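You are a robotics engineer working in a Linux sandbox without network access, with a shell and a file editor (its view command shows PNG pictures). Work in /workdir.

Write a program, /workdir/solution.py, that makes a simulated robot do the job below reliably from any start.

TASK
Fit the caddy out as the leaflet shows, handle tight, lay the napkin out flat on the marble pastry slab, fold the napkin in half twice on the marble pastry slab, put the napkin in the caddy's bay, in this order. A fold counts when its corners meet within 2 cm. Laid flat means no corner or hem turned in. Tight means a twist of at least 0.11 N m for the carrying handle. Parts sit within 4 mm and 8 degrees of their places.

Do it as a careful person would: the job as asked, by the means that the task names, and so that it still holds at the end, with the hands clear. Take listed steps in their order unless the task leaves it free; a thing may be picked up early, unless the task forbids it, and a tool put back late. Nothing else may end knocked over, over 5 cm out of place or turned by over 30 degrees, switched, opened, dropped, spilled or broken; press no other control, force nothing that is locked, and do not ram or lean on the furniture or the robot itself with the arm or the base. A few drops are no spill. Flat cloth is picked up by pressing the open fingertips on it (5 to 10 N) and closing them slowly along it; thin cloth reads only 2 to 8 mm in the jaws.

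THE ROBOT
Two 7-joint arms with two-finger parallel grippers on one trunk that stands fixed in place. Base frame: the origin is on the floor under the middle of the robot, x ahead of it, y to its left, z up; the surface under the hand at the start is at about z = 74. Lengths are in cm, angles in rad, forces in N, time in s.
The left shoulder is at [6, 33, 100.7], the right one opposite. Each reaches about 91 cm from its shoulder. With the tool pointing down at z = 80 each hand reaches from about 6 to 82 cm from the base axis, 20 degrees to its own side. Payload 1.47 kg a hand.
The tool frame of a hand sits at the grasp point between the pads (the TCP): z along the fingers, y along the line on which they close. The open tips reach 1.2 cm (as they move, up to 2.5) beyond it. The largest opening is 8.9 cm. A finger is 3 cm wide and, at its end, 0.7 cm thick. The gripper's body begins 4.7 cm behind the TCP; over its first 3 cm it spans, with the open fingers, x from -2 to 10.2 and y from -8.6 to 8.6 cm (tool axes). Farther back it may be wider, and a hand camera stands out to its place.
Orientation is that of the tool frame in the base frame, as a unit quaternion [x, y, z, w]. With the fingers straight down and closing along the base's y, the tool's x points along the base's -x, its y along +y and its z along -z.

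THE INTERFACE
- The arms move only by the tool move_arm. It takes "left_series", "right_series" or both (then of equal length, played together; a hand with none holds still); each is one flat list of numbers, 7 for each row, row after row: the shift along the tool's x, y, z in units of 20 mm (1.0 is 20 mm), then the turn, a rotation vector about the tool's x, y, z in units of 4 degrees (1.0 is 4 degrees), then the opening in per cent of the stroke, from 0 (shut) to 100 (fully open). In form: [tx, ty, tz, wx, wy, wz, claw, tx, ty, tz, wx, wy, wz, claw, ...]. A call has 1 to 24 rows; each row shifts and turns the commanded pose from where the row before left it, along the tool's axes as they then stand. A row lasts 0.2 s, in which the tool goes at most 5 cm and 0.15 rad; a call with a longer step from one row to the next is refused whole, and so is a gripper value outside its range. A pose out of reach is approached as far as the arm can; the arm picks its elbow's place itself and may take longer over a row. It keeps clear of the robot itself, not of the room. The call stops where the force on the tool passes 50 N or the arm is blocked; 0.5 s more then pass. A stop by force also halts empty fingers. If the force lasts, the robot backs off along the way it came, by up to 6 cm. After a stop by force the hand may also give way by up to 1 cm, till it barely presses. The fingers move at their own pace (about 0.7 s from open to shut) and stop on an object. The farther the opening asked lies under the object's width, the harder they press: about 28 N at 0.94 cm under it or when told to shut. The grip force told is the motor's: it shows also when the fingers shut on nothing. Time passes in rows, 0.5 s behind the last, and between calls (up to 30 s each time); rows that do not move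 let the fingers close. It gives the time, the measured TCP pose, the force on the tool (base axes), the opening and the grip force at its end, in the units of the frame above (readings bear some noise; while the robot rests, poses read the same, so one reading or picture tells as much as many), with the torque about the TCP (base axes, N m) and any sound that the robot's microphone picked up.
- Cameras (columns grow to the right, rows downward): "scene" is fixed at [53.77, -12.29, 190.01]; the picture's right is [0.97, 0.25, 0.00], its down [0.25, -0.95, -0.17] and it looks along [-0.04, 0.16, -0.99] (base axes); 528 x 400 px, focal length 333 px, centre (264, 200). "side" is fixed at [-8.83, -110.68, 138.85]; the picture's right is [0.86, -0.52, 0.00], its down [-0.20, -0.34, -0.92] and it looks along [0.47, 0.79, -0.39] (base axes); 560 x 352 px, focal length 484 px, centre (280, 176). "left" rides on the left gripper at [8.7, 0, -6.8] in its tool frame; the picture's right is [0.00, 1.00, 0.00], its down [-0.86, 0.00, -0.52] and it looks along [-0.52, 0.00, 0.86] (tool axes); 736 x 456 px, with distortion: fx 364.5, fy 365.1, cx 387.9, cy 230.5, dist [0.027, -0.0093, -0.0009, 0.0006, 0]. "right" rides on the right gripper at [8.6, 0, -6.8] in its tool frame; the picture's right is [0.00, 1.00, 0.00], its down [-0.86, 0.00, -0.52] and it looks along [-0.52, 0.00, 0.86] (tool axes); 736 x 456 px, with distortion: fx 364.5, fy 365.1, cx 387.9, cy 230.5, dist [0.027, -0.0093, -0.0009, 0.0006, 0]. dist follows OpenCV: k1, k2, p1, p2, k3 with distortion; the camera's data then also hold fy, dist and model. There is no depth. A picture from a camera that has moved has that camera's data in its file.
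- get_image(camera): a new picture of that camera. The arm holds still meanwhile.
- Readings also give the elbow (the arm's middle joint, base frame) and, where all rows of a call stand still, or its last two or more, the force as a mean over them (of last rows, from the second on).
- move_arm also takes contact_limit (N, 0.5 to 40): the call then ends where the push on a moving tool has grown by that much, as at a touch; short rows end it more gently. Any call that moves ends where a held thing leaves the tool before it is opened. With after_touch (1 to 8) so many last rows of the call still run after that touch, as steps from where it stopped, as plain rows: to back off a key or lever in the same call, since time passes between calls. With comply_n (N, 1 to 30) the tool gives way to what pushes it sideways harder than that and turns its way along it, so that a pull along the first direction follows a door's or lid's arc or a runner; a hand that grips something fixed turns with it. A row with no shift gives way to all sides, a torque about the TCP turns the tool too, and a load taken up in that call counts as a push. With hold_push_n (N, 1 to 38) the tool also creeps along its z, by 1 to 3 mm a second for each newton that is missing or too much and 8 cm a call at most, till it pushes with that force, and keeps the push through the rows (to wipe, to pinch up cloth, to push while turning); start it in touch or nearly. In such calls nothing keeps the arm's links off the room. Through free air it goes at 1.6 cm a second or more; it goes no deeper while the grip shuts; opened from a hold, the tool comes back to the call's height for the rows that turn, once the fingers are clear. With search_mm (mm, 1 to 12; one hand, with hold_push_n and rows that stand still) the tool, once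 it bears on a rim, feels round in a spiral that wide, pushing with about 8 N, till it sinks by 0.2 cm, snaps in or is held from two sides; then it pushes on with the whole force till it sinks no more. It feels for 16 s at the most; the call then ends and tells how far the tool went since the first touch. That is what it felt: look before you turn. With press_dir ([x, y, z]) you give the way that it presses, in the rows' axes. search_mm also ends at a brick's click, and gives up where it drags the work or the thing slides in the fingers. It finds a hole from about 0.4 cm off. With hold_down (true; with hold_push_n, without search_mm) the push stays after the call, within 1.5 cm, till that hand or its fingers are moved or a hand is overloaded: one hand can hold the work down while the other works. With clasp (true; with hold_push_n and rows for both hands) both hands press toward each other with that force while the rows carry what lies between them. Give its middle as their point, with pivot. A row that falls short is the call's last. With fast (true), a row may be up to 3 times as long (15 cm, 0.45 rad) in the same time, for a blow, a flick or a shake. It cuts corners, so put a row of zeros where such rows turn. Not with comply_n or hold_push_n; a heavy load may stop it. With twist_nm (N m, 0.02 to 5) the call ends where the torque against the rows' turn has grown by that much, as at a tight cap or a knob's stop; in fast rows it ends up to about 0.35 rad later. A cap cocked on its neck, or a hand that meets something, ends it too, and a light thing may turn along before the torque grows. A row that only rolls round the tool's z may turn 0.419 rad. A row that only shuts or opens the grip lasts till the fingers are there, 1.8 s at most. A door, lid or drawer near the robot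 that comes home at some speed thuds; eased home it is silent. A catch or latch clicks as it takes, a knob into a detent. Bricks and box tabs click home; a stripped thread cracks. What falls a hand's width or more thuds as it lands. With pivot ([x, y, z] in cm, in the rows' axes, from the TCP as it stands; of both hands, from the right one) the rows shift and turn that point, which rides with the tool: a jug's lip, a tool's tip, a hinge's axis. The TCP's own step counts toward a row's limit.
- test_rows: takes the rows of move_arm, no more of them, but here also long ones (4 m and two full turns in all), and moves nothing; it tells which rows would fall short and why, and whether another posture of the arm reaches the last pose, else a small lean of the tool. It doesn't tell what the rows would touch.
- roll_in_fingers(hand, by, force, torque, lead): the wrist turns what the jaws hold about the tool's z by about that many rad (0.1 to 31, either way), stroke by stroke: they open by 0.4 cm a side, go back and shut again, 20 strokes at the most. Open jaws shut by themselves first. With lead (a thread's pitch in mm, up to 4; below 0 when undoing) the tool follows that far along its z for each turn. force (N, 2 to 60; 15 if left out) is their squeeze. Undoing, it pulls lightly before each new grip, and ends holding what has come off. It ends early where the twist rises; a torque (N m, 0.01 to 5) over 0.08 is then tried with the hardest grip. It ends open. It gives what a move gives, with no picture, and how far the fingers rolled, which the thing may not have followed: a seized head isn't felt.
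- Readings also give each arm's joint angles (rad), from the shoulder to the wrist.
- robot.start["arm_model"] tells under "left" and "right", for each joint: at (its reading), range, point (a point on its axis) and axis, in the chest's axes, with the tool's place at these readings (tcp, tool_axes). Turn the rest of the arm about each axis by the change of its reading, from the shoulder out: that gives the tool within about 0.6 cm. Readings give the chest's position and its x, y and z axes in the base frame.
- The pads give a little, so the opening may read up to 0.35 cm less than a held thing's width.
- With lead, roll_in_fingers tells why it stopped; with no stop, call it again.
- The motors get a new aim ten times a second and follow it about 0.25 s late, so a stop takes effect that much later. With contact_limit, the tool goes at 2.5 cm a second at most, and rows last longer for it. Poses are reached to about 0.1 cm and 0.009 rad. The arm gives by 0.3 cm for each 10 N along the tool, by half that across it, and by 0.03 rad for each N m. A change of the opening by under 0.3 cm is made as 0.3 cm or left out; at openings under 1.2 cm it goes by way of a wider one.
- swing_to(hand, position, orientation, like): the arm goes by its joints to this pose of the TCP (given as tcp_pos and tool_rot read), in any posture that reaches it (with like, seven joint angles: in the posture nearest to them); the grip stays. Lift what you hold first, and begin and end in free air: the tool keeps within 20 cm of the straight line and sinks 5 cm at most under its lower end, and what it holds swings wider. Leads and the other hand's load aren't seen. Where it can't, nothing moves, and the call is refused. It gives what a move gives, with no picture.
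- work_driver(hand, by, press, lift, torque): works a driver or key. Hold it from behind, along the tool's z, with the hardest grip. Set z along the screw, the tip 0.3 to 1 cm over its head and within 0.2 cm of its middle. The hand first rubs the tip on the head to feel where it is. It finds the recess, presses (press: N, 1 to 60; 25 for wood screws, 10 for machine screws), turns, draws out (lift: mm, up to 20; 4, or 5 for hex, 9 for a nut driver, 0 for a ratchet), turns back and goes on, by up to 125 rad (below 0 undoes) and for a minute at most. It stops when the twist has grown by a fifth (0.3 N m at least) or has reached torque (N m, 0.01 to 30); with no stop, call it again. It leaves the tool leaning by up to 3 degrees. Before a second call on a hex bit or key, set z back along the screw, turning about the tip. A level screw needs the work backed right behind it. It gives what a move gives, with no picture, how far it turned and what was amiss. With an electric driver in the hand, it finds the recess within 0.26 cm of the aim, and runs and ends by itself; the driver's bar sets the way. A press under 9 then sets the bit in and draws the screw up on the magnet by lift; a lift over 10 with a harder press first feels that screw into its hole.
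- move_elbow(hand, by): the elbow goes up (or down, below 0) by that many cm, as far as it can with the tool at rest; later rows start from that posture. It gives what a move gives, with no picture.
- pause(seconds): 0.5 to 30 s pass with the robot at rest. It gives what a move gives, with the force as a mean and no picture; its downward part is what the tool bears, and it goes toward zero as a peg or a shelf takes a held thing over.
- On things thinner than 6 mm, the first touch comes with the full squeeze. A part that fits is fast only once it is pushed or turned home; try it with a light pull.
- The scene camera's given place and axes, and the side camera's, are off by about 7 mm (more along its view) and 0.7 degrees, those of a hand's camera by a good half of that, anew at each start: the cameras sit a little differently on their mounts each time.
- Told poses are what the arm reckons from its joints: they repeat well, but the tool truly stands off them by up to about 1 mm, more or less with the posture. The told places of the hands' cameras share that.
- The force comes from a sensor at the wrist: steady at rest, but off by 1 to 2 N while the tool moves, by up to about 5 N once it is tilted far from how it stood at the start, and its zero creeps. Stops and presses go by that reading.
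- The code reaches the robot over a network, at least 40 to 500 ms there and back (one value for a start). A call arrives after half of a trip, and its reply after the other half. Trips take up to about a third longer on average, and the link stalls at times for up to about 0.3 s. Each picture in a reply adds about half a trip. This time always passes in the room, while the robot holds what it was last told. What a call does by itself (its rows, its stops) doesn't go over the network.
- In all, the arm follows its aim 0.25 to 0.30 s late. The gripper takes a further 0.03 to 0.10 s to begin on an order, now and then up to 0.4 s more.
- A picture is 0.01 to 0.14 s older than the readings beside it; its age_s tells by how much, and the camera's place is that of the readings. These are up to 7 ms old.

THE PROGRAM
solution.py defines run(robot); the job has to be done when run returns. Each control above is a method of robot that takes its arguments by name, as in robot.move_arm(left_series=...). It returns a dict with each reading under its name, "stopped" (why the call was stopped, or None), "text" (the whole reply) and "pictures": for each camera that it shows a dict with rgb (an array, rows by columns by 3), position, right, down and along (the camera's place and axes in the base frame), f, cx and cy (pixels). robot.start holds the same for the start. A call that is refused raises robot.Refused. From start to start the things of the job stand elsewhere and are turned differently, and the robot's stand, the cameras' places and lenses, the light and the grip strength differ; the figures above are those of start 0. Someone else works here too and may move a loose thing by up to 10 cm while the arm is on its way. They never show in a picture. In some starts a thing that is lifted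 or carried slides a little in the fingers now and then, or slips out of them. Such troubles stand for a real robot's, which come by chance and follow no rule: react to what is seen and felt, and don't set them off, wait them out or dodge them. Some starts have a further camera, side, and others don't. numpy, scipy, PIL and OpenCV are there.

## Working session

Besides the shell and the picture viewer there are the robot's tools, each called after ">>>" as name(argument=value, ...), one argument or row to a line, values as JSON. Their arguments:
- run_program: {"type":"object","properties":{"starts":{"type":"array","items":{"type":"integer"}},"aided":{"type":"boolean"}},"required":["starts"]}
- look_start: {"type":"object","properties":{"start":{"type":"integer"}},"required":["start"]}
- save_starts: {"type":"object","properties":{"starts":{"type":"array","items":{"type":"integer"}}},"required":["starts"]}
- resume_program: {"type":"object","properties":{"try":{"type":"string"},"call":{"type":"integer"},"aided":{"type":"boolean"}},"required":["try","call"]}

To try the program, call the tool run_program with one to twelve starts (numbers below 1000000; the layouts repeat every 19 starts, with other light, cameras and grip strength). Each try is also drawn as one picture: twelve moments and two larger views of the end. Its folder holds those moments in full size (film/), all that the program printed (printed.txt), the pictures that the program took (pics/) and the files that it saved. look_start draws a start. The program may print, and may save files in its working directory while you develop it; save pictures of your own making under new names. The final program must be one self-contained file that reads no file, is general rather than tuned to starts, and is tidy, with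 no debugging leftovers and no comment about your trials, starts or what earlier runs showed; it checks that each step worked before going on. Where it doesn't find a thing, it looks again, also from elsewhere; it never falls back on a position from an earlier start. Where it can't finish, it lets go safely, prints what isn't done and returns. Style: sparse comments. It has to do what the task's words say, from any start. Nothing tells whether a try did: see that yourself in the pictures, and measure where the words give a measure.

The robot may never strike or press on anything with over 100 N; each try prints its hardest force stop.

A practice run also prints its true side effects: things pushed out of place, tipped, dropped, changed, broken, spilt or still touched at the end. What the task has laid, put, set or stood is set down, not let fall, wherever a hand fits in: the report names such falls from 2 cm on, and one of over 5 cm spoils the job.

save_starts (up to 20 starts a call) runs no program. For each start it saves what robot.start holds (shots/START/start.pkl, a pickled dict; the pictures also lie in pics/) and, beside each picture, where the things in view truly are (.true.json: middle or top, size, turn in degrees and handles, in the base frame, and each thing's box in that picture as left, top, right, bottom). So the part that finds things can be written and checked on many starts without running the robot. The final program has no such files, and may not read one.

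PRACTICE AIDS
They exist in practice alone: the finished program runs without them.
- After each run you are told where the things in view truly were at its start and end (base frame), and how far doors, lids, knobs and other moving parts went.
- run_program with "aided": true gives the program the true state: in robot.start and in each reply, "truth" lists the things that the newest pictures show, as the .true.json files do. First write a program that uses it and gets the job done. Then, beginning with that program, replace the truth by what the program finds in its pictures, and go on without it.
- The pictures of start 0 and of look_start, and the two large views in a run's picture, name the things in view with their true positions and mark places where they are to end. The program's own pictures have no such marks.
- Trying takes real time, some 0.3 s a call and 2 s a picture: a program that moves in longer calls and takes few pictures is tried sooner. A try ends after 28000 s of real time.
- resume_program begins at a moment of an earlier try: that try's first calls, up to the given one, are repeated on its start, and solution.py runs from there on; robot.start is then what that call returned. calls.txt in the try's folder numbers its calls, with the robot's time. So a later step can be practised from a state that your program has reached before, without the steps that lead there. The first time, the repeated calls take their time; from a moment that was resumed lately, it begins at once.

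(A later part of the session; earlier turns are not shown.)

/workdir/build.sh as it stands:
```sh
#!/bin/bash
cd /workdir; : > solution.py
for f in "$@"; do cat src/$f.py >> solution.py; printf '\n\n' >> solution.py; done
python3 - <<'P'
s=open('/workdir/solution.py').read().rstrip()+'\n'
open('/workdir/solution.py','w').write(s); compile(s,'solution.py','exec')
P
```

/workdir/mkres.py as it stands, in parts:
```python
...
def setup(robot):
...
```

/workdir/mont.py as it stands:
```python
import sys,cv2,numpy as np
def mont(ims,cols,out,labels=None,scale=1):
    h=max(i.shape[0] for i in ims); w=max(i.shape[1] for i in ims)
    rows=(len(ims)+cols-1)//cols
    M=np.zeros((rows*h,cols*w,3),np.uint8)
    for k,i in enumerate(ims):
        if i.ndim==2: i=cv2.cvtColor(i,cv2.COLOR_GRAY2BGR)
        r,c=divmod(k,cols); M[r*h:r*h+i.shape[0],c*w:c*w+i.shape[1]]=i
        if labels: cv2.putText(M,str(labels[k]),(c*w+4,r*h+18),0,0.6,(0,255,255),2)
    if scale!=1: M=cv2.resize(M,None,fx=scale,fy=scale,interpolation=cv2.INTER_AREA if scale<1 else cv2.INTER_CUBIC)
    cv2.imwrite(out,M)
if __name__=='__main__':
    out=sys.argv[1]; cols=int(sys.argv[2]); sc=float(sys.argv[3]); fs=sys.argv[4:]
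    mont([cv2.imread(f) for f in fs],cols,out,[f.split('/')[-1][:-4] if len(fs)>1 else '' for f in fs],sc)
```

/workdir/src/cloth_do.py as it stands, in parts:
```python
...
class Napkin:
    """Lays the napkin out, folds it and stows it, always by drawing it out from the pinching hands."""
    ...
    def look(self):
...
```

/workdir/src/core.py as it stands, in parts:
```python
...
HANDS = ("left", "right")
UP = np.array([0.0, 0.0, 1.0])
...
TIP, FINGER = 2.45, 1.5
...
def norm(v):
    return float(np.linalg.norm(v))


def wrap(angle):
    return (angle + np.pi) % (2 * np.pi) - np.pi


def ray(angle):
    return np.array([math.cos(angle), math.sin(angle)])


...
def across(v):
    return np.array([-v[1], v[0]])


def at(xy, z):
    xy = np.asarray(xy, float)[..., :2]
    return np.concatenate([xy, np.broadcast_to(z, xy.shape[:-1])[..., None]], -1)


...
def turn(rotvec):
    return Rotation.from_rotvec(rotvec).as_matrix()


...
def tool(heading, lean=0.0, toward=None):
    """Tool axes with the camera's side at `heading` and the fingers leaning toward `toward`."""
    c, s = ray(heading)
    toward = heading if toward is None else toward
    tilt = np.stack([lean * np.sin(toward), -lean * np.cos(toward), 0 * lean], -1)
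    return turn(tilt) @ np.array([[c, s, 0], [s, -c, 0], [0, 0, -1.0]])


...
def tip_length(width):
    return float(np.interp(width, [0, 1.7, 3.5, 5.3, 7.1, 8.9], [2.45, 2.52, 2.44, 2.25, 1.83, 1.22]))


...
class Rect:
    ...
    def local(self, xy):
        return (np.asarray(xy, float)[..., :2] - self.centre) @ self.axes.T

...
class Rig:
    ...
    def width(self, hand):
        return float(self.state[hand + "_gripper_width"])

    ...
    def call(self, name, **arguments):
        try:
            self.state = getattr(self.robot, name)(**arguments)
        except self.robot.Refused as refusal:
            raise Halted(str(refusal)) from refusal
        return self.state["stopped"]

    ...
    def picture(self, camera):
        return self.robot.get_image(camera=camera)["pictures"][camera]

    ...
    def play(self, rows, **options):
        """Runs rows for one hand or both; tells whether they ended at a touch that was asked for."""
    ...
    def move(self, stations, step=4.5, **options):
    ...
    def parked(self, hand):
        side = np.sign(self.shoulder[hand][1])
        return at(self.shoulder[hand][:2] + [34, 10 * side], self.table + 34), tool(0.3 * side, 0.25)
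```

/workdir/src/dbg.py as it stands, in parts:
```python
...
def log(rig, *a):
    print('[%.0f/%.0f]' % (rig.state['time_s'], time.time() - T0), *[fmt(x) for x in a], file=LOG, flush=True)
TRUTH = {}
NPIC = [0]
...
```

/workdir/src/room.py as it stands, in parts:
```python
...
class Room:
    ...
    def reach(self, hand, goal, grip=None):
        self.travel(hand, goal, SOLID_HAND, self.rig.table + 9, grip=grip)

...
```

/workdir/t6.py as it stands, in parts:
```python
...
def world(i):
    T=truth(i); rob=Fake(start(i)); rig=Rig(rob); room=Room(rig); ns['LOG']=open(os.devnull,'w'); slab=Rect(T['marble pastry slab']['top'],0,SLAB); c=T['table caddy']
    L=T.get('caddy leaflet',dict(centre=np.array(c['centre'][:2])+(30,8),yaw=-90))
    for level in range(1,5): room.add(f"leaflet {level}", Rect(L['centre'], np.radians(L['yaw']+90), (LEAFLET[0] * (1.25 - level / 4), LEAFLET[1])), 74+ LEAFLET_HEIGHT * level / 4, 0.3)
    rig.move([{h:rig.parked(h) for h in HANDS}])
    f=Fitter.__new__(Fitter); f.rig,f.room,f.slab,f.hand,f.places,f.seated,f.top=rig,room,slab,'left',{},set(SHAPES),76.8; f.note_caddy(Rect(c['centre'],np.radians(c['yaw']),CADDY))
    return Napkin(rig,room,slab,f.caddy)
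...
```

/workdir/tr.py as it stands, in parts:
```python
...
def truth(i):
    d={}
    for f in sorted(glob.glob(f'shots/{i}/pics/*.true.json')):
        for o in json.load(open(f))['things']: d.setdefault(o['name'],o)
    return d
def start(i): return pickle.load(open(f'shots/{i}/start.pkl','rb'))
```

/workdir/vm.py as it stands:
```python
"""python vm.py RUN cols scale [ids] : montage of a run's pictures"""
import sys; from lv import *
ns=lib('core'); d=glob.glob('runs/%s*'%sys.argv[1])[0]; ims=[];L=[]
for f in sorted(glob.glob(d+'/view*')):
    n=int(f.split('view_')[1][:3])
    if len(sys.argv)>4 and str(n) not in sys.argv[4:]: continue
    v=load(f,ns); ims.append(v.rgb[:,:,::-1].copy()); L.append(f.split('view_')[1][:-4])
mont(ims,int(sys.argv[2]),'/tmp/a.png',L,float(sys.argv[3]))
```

```bash
cd /workdir && cat runs/023_start57/log.txt | cut -c1-200 | tail -n +2; python vm.py 022 3 0.66 3 4 5; cp /tmp/a.png /tmp/b.png; python vm.py 023 3 0.66 3 4 5; python -c "
import cv2,numpy as np; cv2.imwrite('/tmp/a.png',np.vstack([cv2.imread('/tmp/b.png'),cv2.imread('/tmp/a.png')]))"
```

```text
[412/96] pinched 2 [0.36, 0.28] gaps [0.3, 2.2, 26.1, 26.3, 28.1, 28.2] [[60.1, -28.2, 74.1], [34.8, -21.1, 74.1], [33.2, -19.6, 74.2], [60.0, -27.9, 74.1]]
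[417/122] hang 3 [0.36, 0.28] gaps [0.2, 1.7, 1.9, 3.0, 3.1, 4.7] [[53.9, -26.1, 75.5], [52.9, -24.5, 75.3], [52.8, -21.8, 74.1], [53.0, -24.7, 75.2]]
[420/148] laid 4 [0.36, 0.28] gaps [0.1, 1.9, 1.9, 3.9, 3.9, 5.2] [[40.8, -22.9, 74.2], [39.0, -22.2, 74.1], [43.9, -20.5, 74.1], [40.8, -22.8, 74.1]]
[433/183] LOOK 5 open 0.26 top 77.4 gaps [0.2, 1.9, 2.0, 3.8, 3.9, 5.2] z [74.2, 74.1, 74.1, 74.1] err [-5.33, 9.42] area 0.27 size [16.76, 17.12] sides [16.21, 15.87, 16.25, 15.08] flaws [1.03, 1.23]
```

View /tmp/a.png

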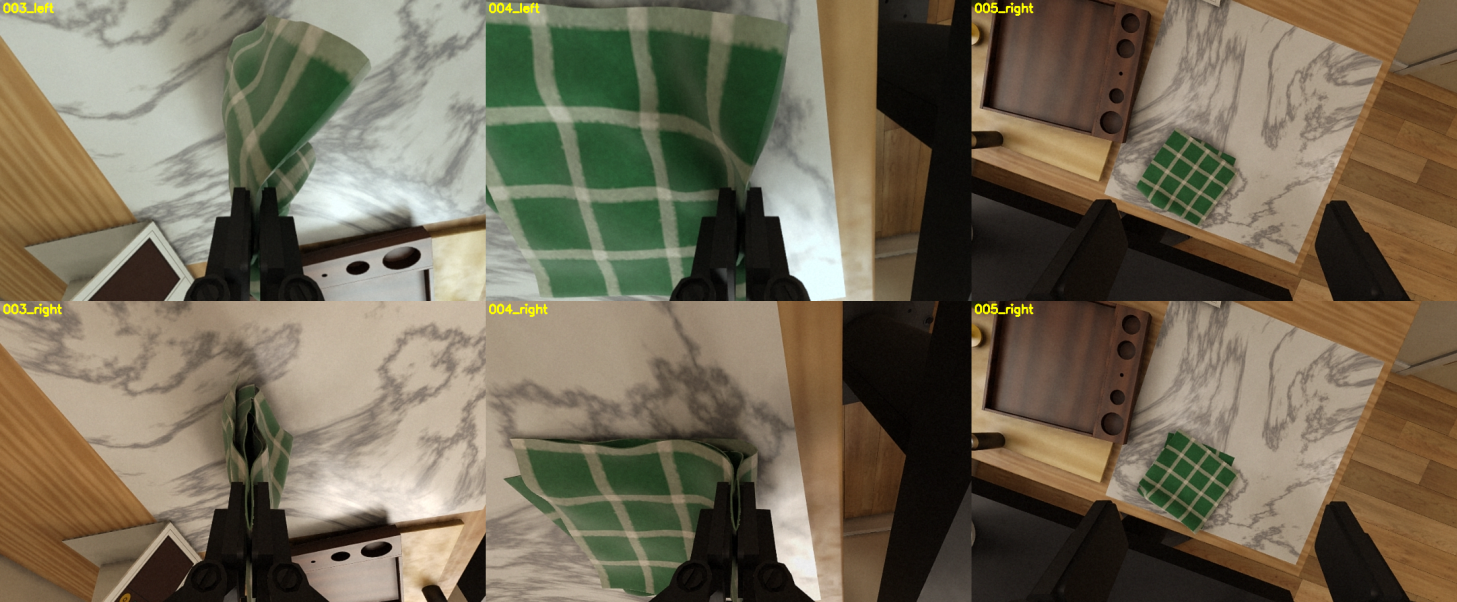

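```bash
cd /workdir
grep -n get_image runs/013_start57/calls.txt | tail -12; cat > src/xlib.py <<'E'
def snap(rig, tag, cams=('right',)):
    for c in cams: rig.picture(c)
    n = TRUTH['napkin']; q = np.array(n['own_corners'])
    log(rig, tag, NPIC[0], [rig.width(h) for h in HANDS], 'top', n['top_z'], 'gaps', np.round(sorted(norm(a - b) for a, b in itertools.combinations(q, 2)), 1), q.tolist())
def hover(self, station, o):
    for hand in ("right", "left"):
        position, axes = station.get(hand, self.rig.parked(hand))
        self.room.reach(hand, (position + 3 * UP, axes), o)
def close(rig, station, o, force=7):
    drop = (TIP - tip_length(o * .089) - 0.3)
    rig.move([{hand: (p + drop * r[:, 2], r, o) for hand, (p, r) in station.items()}], step=1.0, contact_limit=4)
    for grips in ([o] * 4, [*np.linspace(o, 0, int(o / 6)), 0, 0]):
        rig.play({hand: [[0] * 6 + [g] for g in grips] for hand in station}, hold_push_n=force)
def grip(xy, heading, lean=0.0, z=74.04):
    r = tool(heading, abs(lean), heading + np.pi * (lean < 0)); return at(xy, z + 1.5 * abs(math.sin(lean))) - TIP * r[:, 2], r
def mover(station, floor=74.04):
    mid = at(np.mean([p + TIP * r[:, 2] for p, r in station.values()], 0), floor)
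    def st(xy, z, g=0, spin=0.0, tilt=(0, 0, 0)):
        R = turn(np.array(tilt, float)) @ turn(spin * UP)
        return {hand: (at(xy, z) + R @ (p - mid), R @ r, g) for hand, (p, r) in station.items()}
    return mid, st
def sweep(rig, station, angle, goal, hang, drag, h=3.0, on=4.0, floor=74.0, spin=0.0, back=0.0, keep=False):
    mid, st = mover(station); d = ray(angle); run = hang + drag + 3; start = goal - run * d; tilt = back * at(across(d), 0)
    rig.move([st(mid[:2], mid[2] + hang + 4), st(start, floor + hang + 4, 0, spin), st(start, floor + hang + 2.5, 0, spin)]); rig.call('pause', seconds=1.0); snap(rig, 'hang', list(station)[:1])
    rig.move([st(start + 6 * d, floor + hang - 2, 0, spin), st(goal - 6 * d, floor + h + 1.5, 0, spin, tilt), st(goal, floor + h, 0, spin, tilt)], step=3); snap(rig, 'laid', list(station)[:1])
    rig.move([st(goal, floor + h, 25, spin, tilt) | {'rows': 3}, st(goal + on * d, floor + h + 5 - 3 * back, 25, spin, tilt)], step=2)
def begin(robot):
    rig, room, slab, fitter = setup(robot)
    nap = Napkin(rig, room, slab, fitter.caddy); nap.centre = slab.centre
    return rig, nap
def frame_of(rig, angle):
    rig.picture('right'); q = np.array(TRUTH['napkin']['corners'])[:, :2]
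    e = q - np.roll(q, 1, 0); a = np.angle(((e @ [1, 1j]) ** 4).sum()) / 4
    a += np.pi / 2 * round(wrap(angle - a) / (np.pi / 2)); f = Rect(q.mean(0), a); f.size = 2 * abs(f.local(q)).mean(0); return f
def run(robot):
    try: main(*begin(robot))
    except Exception: print(traceback.format_exc(), file=LOG, flush=True)
E
cat > src/exp9.py <<'E'
def main(rig, nap):
    f = frame_of(rig, np.pi / 2); log(rig, f.centre, np.degrees(f.angle), f.size)
    station = {'left': grip(f.world((-0.6, 14.5)), f.angle - np.pi / 2, 0.12), 'right': grip(f.world((-0.6, -14.5)), f.angle - np.pi / 2, 0.0)}
    hover(nap, station, 45); close(rig, station, 45); snap(rig, 'pinched')
    sweep(rig, station, f.angle - 0.2, f.world((11, 0)), 15, 5, spin=-0.2)
    nap.look()
E
cat > x.sh <<'E'
./build.sh core survey room parts_see parts_do cloth_see cloth_do dbg dbgc res xlib ${1:-exp9}
E
chmod +x x.sh; ./x.sh
```

```text
146:146 394.1 s get_image
149:149 398.7 s get_image
162:162 444.4 s get_image
165:165 449.0 s get_image
178:178 490.6 s get_image
181:181 495.2 s get_image
192:192 530.0 s get_image
195:195 534.9 s get_image
206:206 575.8 s get_image
209:209 580.4 s get_image
213:213 586.5 s get_image
216:216 591.2 s get_image
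```

```bash
cd /workdir && sed -i 's/f.world((11, 0)), 15, 5, spin=-0.2/f.world((11.5, -3)), 15, 3, spin=-0.25/; s/f.angle - 0.2,/f.angle - 0.25,/; s/np.pi \/ 2, 0.12)/np.pi \/ 2, 0.24)/' src/exp9.py && ./x.sh
```

```text
(no output)
```

>>> resume_program(
  try="013_start57",
  call=178,
  aided=true,
)

```text
start 57: the program ran to its end; ended at 526 s after 17 calls; force stops 0; side effects: none; picture: runs/024_start57/film.png
truly, at the start (base frame, cm): table caddy middle [49.7, 17.4, 75.9], turned -173.0 degrees; salt shaker middle [47.1, 45.4, 78.3], turned 26.0 degrees; pepper shaker middle [29.7, 27.0, 78.3], turned -6.0 degrees; toothpick holder middle [54.3, 36.6, 78.1], turned -55.0 degrees; mustard pot middle [40.3, 42.1, 77.1], turned 21.0 degrees; mustard pot lid middle [48.0, 36.5, 76.3], turned -90.0 degrees; carrying handle middle [54.0, 42.7, 81.1], turned -90.0 degrees; napkin middle [59.7, -26.4, 75.8], its own corners [[60.0, -35.2, 74.1], [51.9, -27.5, 74.2], [65.6, -15.0, 74.1], [74.9, -27.7, 74.1]], 31% lying open; marble pastry slab top [49.5, -19.5, 74.0], turned 90.0 degrees; caddy's bay top [49.3, 20.3, 75.6], turned -173.0 degrees; small maple board middle [43.5, 25.5, 74.5], turned -90.0 degrees; handle block middle [54.0, 42.7, 75.8], turned -90.0 degrees; caddy leaflet middle [80.1, 14.1, 87.3], turned -89.0 degrees
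truly, at the end (base frame, cm): table caddy middle [49.7, 17.4, 75.9], turned -173.0 degrees; salt shaker middle [47.1, 45.4, 78.3], turned 26.0 degrees; pepper shaker middle [29.7, 27.0, 78.3], turned -6.0 degrees; toothpick holder middle [54.3, 36.6, 78.1], turned -55.0 degrees; mustard pot middle [40.3, 42.1, 77.1], turned 21.0 degrees; mustard pot lid middle [48.0, 36.5, 76.3], turned -90.0 degrees; carrying handle middle [54.0, 42.7, 81.1], turned -90.0 degrees; napkin middle [55.5, -20.7, 75.0], its own corners [[68.1, -25.4, 74.1], [44.8, -34.6, 74.1], [53.1, -10.1, 74.1], [66.0, -23.8, 74.1]], 44% lying open; marble pastry slab top [49.5, -19.5, 74.0], turned 90.0 degrees; caddy's bay top [49.4, 20.3, 75.6], turned -173.0 degrees; handle block middle [54.0, 42.7, 75.8], turned -90.0 degrees; small maple board middle [43.5, 25.5, 74.5], turned -90.0 degrees
```

```bash
cd /workdir && cat runs/024_start57/log.txt | cut -c1-300; grep get_image runs/024_start57/calls.txt | tail -1; python vm.py 024 2 1 2 3 4 5
```

```text
[491/381] [47.3, -20.0] 89.67 [32.8, 32.3]
[506/411] pinched 2 [0.0, 0.2] top 75.6 gaps [29.1, 30.4, 32.2, 33.2, 43.4, 45.0] [[63.9, -35.3, 74.1], [30.7, -34.4, 74.1], [31.6, -4.0, 74.1], [63.7, -6.2, 75.2]]
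[511/432] hang 3 [0.0, 0.2] top 92.5 gaps [2.1, 17.2, 18.1, 23.7, 25.1, 25.8] [[61.8, -34.8, 76.8], [43.9, -34.5, 74.1], [52.5, -10.9, 74.1], [60.9, -32.9, 76.4]]
[515/450] laid 4 [0.0, 0.2] top 79.7 gaps [2.6, 18.7, 21.3, 23.7, 25.0, 25.9] [[68.0, -25.3, 74.1], [44.8, -34.6, 74.1], [53.1, -10.1, 74.1], [65.9, -23.8, 74.1]]
[525/468] LOOK 5 open 0.44 top 79.7 gaps [2.6, 18.8, 21.4, 23.8, 25.1, 25.9] z [74.1, 74.1, 74.1, 74.1] err [-3.58, 2.18] area 0.45 size [27.4, 17.5] sides [16.34, 25.21, 15.26, 28.78] flaws [2.35, 2.06] cut 0 hems [[17, [1.0, 1.0]], [17, [1.0, 1.0]], [25, [1.0, 0.0]], [4, [1.0, 1.0]], [11, [0.0, 1.
195 525.7 s get_image
```

View /tmp/a.png

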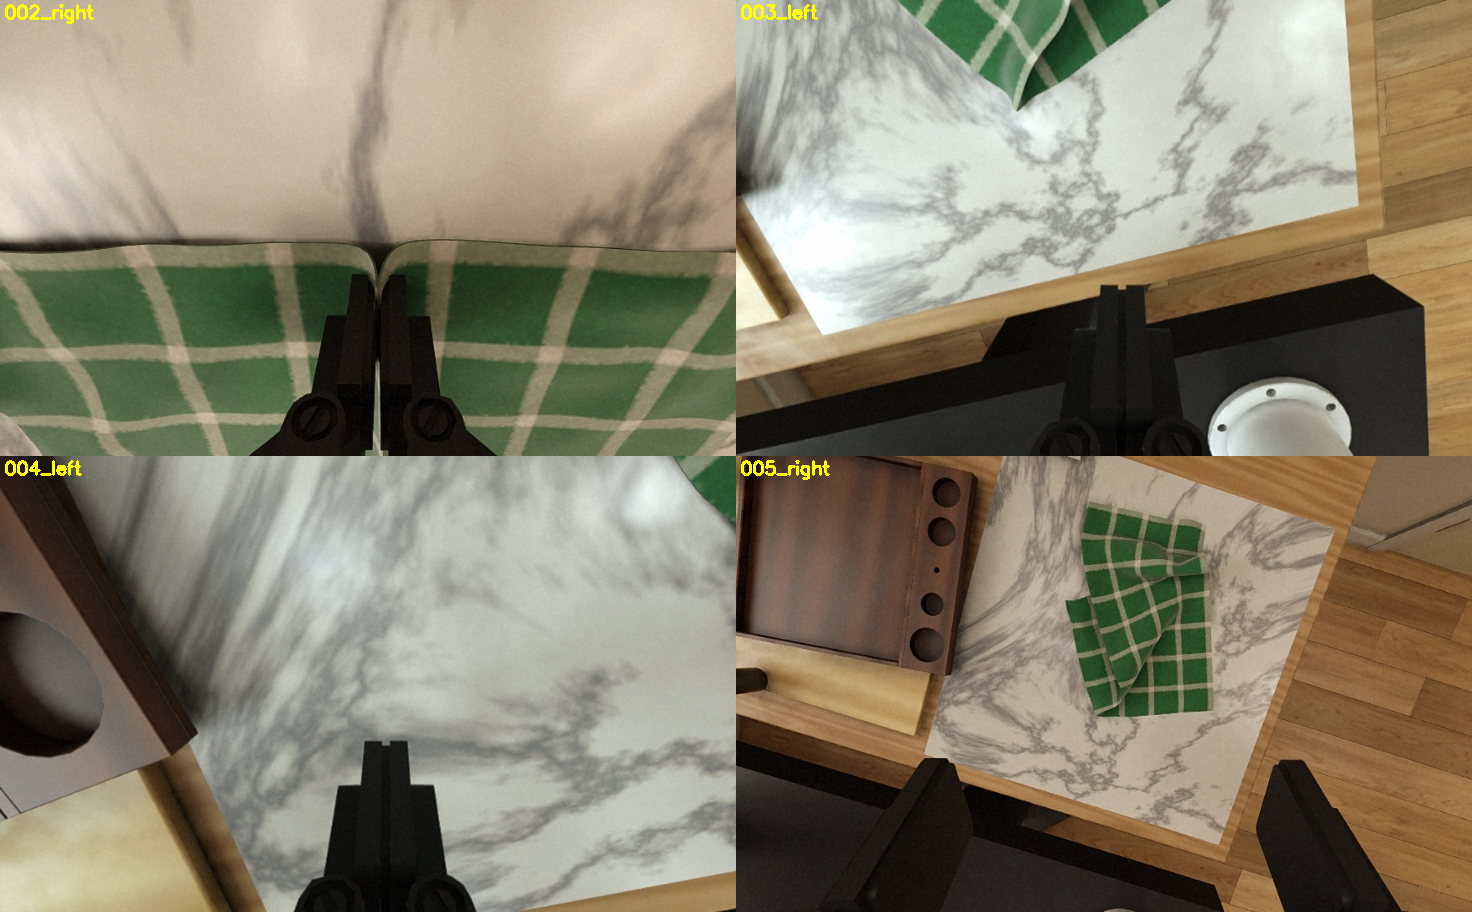

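```bash
cd /workdir && sed -i 's/f.world((-0.6, 14.5))/f.world((-0.6, 13.3))/' src/exp9.py && ./x.sh
```

```text
(no output)
```

>>> resume_program(
  try="013_start57",
  call=178,
  aided=true,
)

```text
start 57: the program ran to its end; ended at 532 s after 17 calls; force stops 0; side effects: none; picture: runs/025_start57/film.png
truly, at the start (base frame, cm): table caddy middle [49.7, 17.4, 75.9], turned -173.0 degrees; salt shaker middle [47.1, 45.4, 78.3], turned 26.0 degrees; pepper shaker middle [29.7, 27.0, 78.3], turned -6.0 degrees; toothpick holder middle [54.3, 36.6, 78.1], turned -55.0 degrees; mustard pot middle [40.3, 42.1, 77.1], turned 21.0 degrees; mustard pot lid middle [48.0, 36.5, 76.3], turned -90.0 degrees; carrying handle middle [54.0, 42.7, 81.1], turned -90.0 degrees; napkin middle [59.7, -26.4, 75.8], its own corners [[60.0, -35.2, 74.1], [51.9, -27.5, 74.2], [65.6, -15.0, 74.1], [74.9, -27.7, 74.1]], 31% lying open; marble pastry slab top [49.5, -19.5, 74.0], turned 90.0 degrees; caddy's bay top [49.3, 20.3, 75.6], turned -173.0 degrees; small maple board middle [43.5, 25.5, 74.5], turned -90.0 degrees; handle block middle [54.0, 42.7, 75.8], turned -90.0 degrees; caddy leaflet middle [80.1, 14.1, 87.3], turned -89.0 degrees
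truly, at the end (base frame, cm): table caddy middle [49.7, 17.4, 75.9], turned -173.0 degrees; salt shaker middle [47.1, 45.4, 78.3], turned 26.0 degrees; pepper shaker middle [29.7, 27.0, 78.3], turned -6.0 degrees; toothpick holder middle [54.3, 36.6, 78.1], turned -55.0 degrees; mustard pot middle [40.3, 42.1, 77.1], turned 21.0 degrees; mustard pot lid middle [48.0, 36.5, 76.3], turned -90.0 degrees; carrying handle middle [54.0, 42.7, 81.1], turned -90.0 degrees; napkin middle [48.3, -14.2, 74.2], its own corners [[61.4, -26.1, 74.5], [30.1, -15.8, 74.2], [30.6, -18.8, 74.9], [61.9, -22.9, 74.1]], 51% lying open; marble pastry slab top [49.5, -19.5, 74.0], turned 90.0 degrees; caddy's bay top [49.4, 20.3, 75.6], turned -173.0 degrees; handle block middle [54.0, 42.7, 75.8], turned -90.0 degrees; small maple board middle [43.5, 25.5, 74.5], turned -90.0 degrees
```

```bash
cd /workdir && cat runs/025_start57/log.txt | cut -c1-300; grep get_image runs/025_start57/calls.txt | tail -1
```

```text
[491/3] [47.3, -20.0] 89.67 [32.8, 32.3]
[511/71] pinched 2 [0.2, 0.2] top 75.8 gaps [29.1, 30.1, 32.3, 33.0, 43.2, 45.0] [[63.7, -35.5, 74.1], [30.7, -34.0, 74.1], [31.7, -3.9, 74.1], [63.9, -6.4, 75.2]]
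[516/96] hang 3 [0.2, 0.2] top 92.5 gaps [2.0, 3.6, 31.0, 31.1, 32.7, 32.7] [[60.0, -32.4, 76.0], [28.2, -25.0, 77.4], [29.8, -25.7, 74.3], [60.4, -30.6, 76.8]]
[520/125] laid 4 [0.2, 0.2] top 78.4 gaps [3.0, 3.3, 31.6, 31.7, 32.6, 33.0] [[61.4, -26.1, 74.5], [30.1, -15.8, 74.2], [30.6, -18.7, 74.9], [61.9, -22.9, 74.1]]
[532/147] LOOK 5 open 0.51 top 75.7 gaps [3.1, 3.3, 31.6, 31.7, 32.6, 33.0] z [74.5, 74.2, 74.9, 74.1] err [2.32, 6.95] area 0.52 size [16.8, 33.25] sides [31.88, 15.89, 34.21, 17.45] flaws [1.05, 0.83] cut 0 hems [[17, [1.0, 1.0]], [34, [1.0, 1.0]], [33, [1.0, 0.5]], [16, [0.5, 1.0]]]
195 532.2 s get_image
```

```bash
cd /workdir
cat tr.py; ls shots | tr '\n' ' '; cat > /tmp/l.py <<'E'
import sys; sys.path.insert(0,'/workdir')
from tr import *
import numpy as np, cv2
from mont import mont
ims=[]
for i in range(19):
    T=truth(i); s=T['marble pastry slab']['top']; c=T['table caddy']; b=T.get("caddy's bay",{}).get('top')
    print(i,s[:2],c['centre'][:2],c['yaw'],'bay',b and b[:2],'leaf',T.get('caddy leaflet',{}).get('centre'),'nap',T['napkin']['centre'][:2], start(i)['chest position'])
    im=np.full((300,360,3),255,np.uint8); P=lambda p:(int(180-p[1]*2.6),int(290-p[0]*2.6))
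    def box(c,yaw,size,col,th=1):
        a=np.radians(yaw); ax=np.array([[np.cos(a),np.sin(a)],[-np.sin(a),np.cos(a)]]); q=np.array(c[:2])+np.array([(-1,-1),(1,-1),(1,1),(-1,1)])*np.array(size)/2@ax
        cv2.polylines(im,[np.array([P(p) for p in q])],True,col,th); return ax
    box(s,0,(47,45),(0,0,0)); ax=box(c['centre'],c['yaw'],(25.6,28.4),(0,60,150)); box(np.array(c['centre'][:2])+11.3*ax[1],c['yaw'],(24,4),(0,0,255),2)
    for n in ('small maple board','handle block','caddy leaflet'):
        if n in T: o=T[n]; box(o['centre'],o['yaw'],o['size'][:2],(200,120,0))
    for y in (33,-33): cv2.circle(im,P((6,y)),4,(0,0,0),-1)
    cv2.circle(im,P((6,33)),int(72*2.6),(0,160,0),1); cv2.circle(im,P((6,-33)),int(72*2.6),(200,0,200),1)
    ims.append(im)
mont(ims,5,'/tmp/a.png',list(range(19)),0.85)
E
python /tmp/l.py
```

```text
import json,pickle,glob,numpy as np
def truth(i):
    d={}
    for f in sorted(glob.glob(f'shots/{i}/pics/*.true.json')):
        for o in json.load(open(f))['things']: d.setdefault(o['name'],o)
    return d
def start(i): return pickle.load(open(f'shots/{i}/start.pkl','rb'))
0 1 10 11 12 13 14 15 16 17 18 2 3 4 5 6 7 8 9 0 [49.5, -19.5] [49.7, 17.4] -173.0 bay [49.3, 20.3] leaf None nap [59.7, -26.4] [0.01, 0.0, 100.7]
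1 [49.5, -24.5] [45.3, 9.7] 100.0 bay [48.1, 10.2] leaf [78.8, 20.1, 87.3] nap [63.1, -35.7] [-0.02, 0.02, 100.7]
2 [44.5, -19.5] [38.6, 17.5] -87.0 bay [35.7, 17.3] leaf [73.3, 16.3, 87.3] nap [60.8, -27.5] [-0.0, -0.02, 100.71]
3 [54.5, -29.5] [44.6, 7.5] -173.0 bay [44.2, 10.4] leaf None nap [66.4, -34.7] [-0.01, -0.0, 100.7]
4 [54.5, -29.5] [51.3, 6.5] 1.0 bay [51.4, 3.6] leaf None nap [68.9, -39.2] [0.01, -0.0, 100.7]
5 [59.5, -19.5] [55.6, 19.9] -91.0 bay [52.7, 19.9] leaf None nap [74.3, -15.8] [-0.0, 0.0, 100.71]
6 [44.5, -19.5] [39.5, 20.5] -86.0 bay [36.6, 20.3] leaf [70.1, 19.2, 87.3] nap [59.1, -28.3] [-0.01, -0.0, 100.71]
7 [49.5, -24.5] [47.2, 14.4] -84.0 bay [44.4, 14.1] leaf [78.4, 22.2, 87.3] nap [62.0, -26.4] [-0.01, 0.0, 100.71]
8 [54.5, -24.5] [48.4, 14.5] -90.0 bay [45.5, 14.5] leaf [78.2, 26.8, 87.3] nap [73.9, -25.0] [0.01, -0.0, 100.69]
9 [44.5, -24.5] [35.1, 9.3] 0.0 bay [35.2, 6.4] leaf [69.4, 9.3, 87.3] nap [63.8, -27.5] [0.01, 0.01, 100.68]
10 [49.5, -29.5] [44.9, 5.1] 20.0 bay [45.9, 2.3] leaf None nap [57.7, -35.4] [0.03, 0.01, 100.7]
11 [54.5, -29.5] [48.3, 10.1] -94.0 bay [45.4, 10.2] leaf None nap [64.8, -32.9] [0.01, 0.0, 100.68]
12 [44.5, -14.5] [40.6, 22.9] -80.0 bay [37.8, 22.4] leaf [74.6, 29.6, 87.3] nap [61.8, -22.1] [0.01, 0.0, 100.7]
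13 [44.5, -19.5] [38.2, 18.2] -92.0 bay [35.3, 18.3] leaf None nap [59.8, -32.1] [-0.01, -0.0, 100.7]
14 [44.5, -14.5] [38.6, 19.2] 13.0 bay [39.3, 16.4] leaf [67.1, 25.3, 87.3] nap [55.6, -21.2] [0.01, -0.01, 100.71]
15 [59.5, -24.5] [53.6, 9.5] 94.0 bay [56.4, 9.6] leaf [83.3, 23.7, 87.3] nap [72.0, -31.6] [-0.0, -0.01, 100.7]
16 [44.5, -29.5] [40.4, 9.4] -81.0 bay [37.5, 9.0] leaf [72.5, 6.1, 87.3] nap [60.4, -38.0] [-0.01, 0.01, 100.71]
17 [44.5, -14.5] [39.2, 23.1] -87.0 bay [36.3, 23.0] leaf None nap [59.1, -23.6] [0.0, -0.02, 100.7]
18 [54.5, -19.5] [48.5, 18.0] -90.0 bay [45.6, 18.0] leaf None nap [64.2, -25.9] [-0.0, -0.0, 100.7]
```

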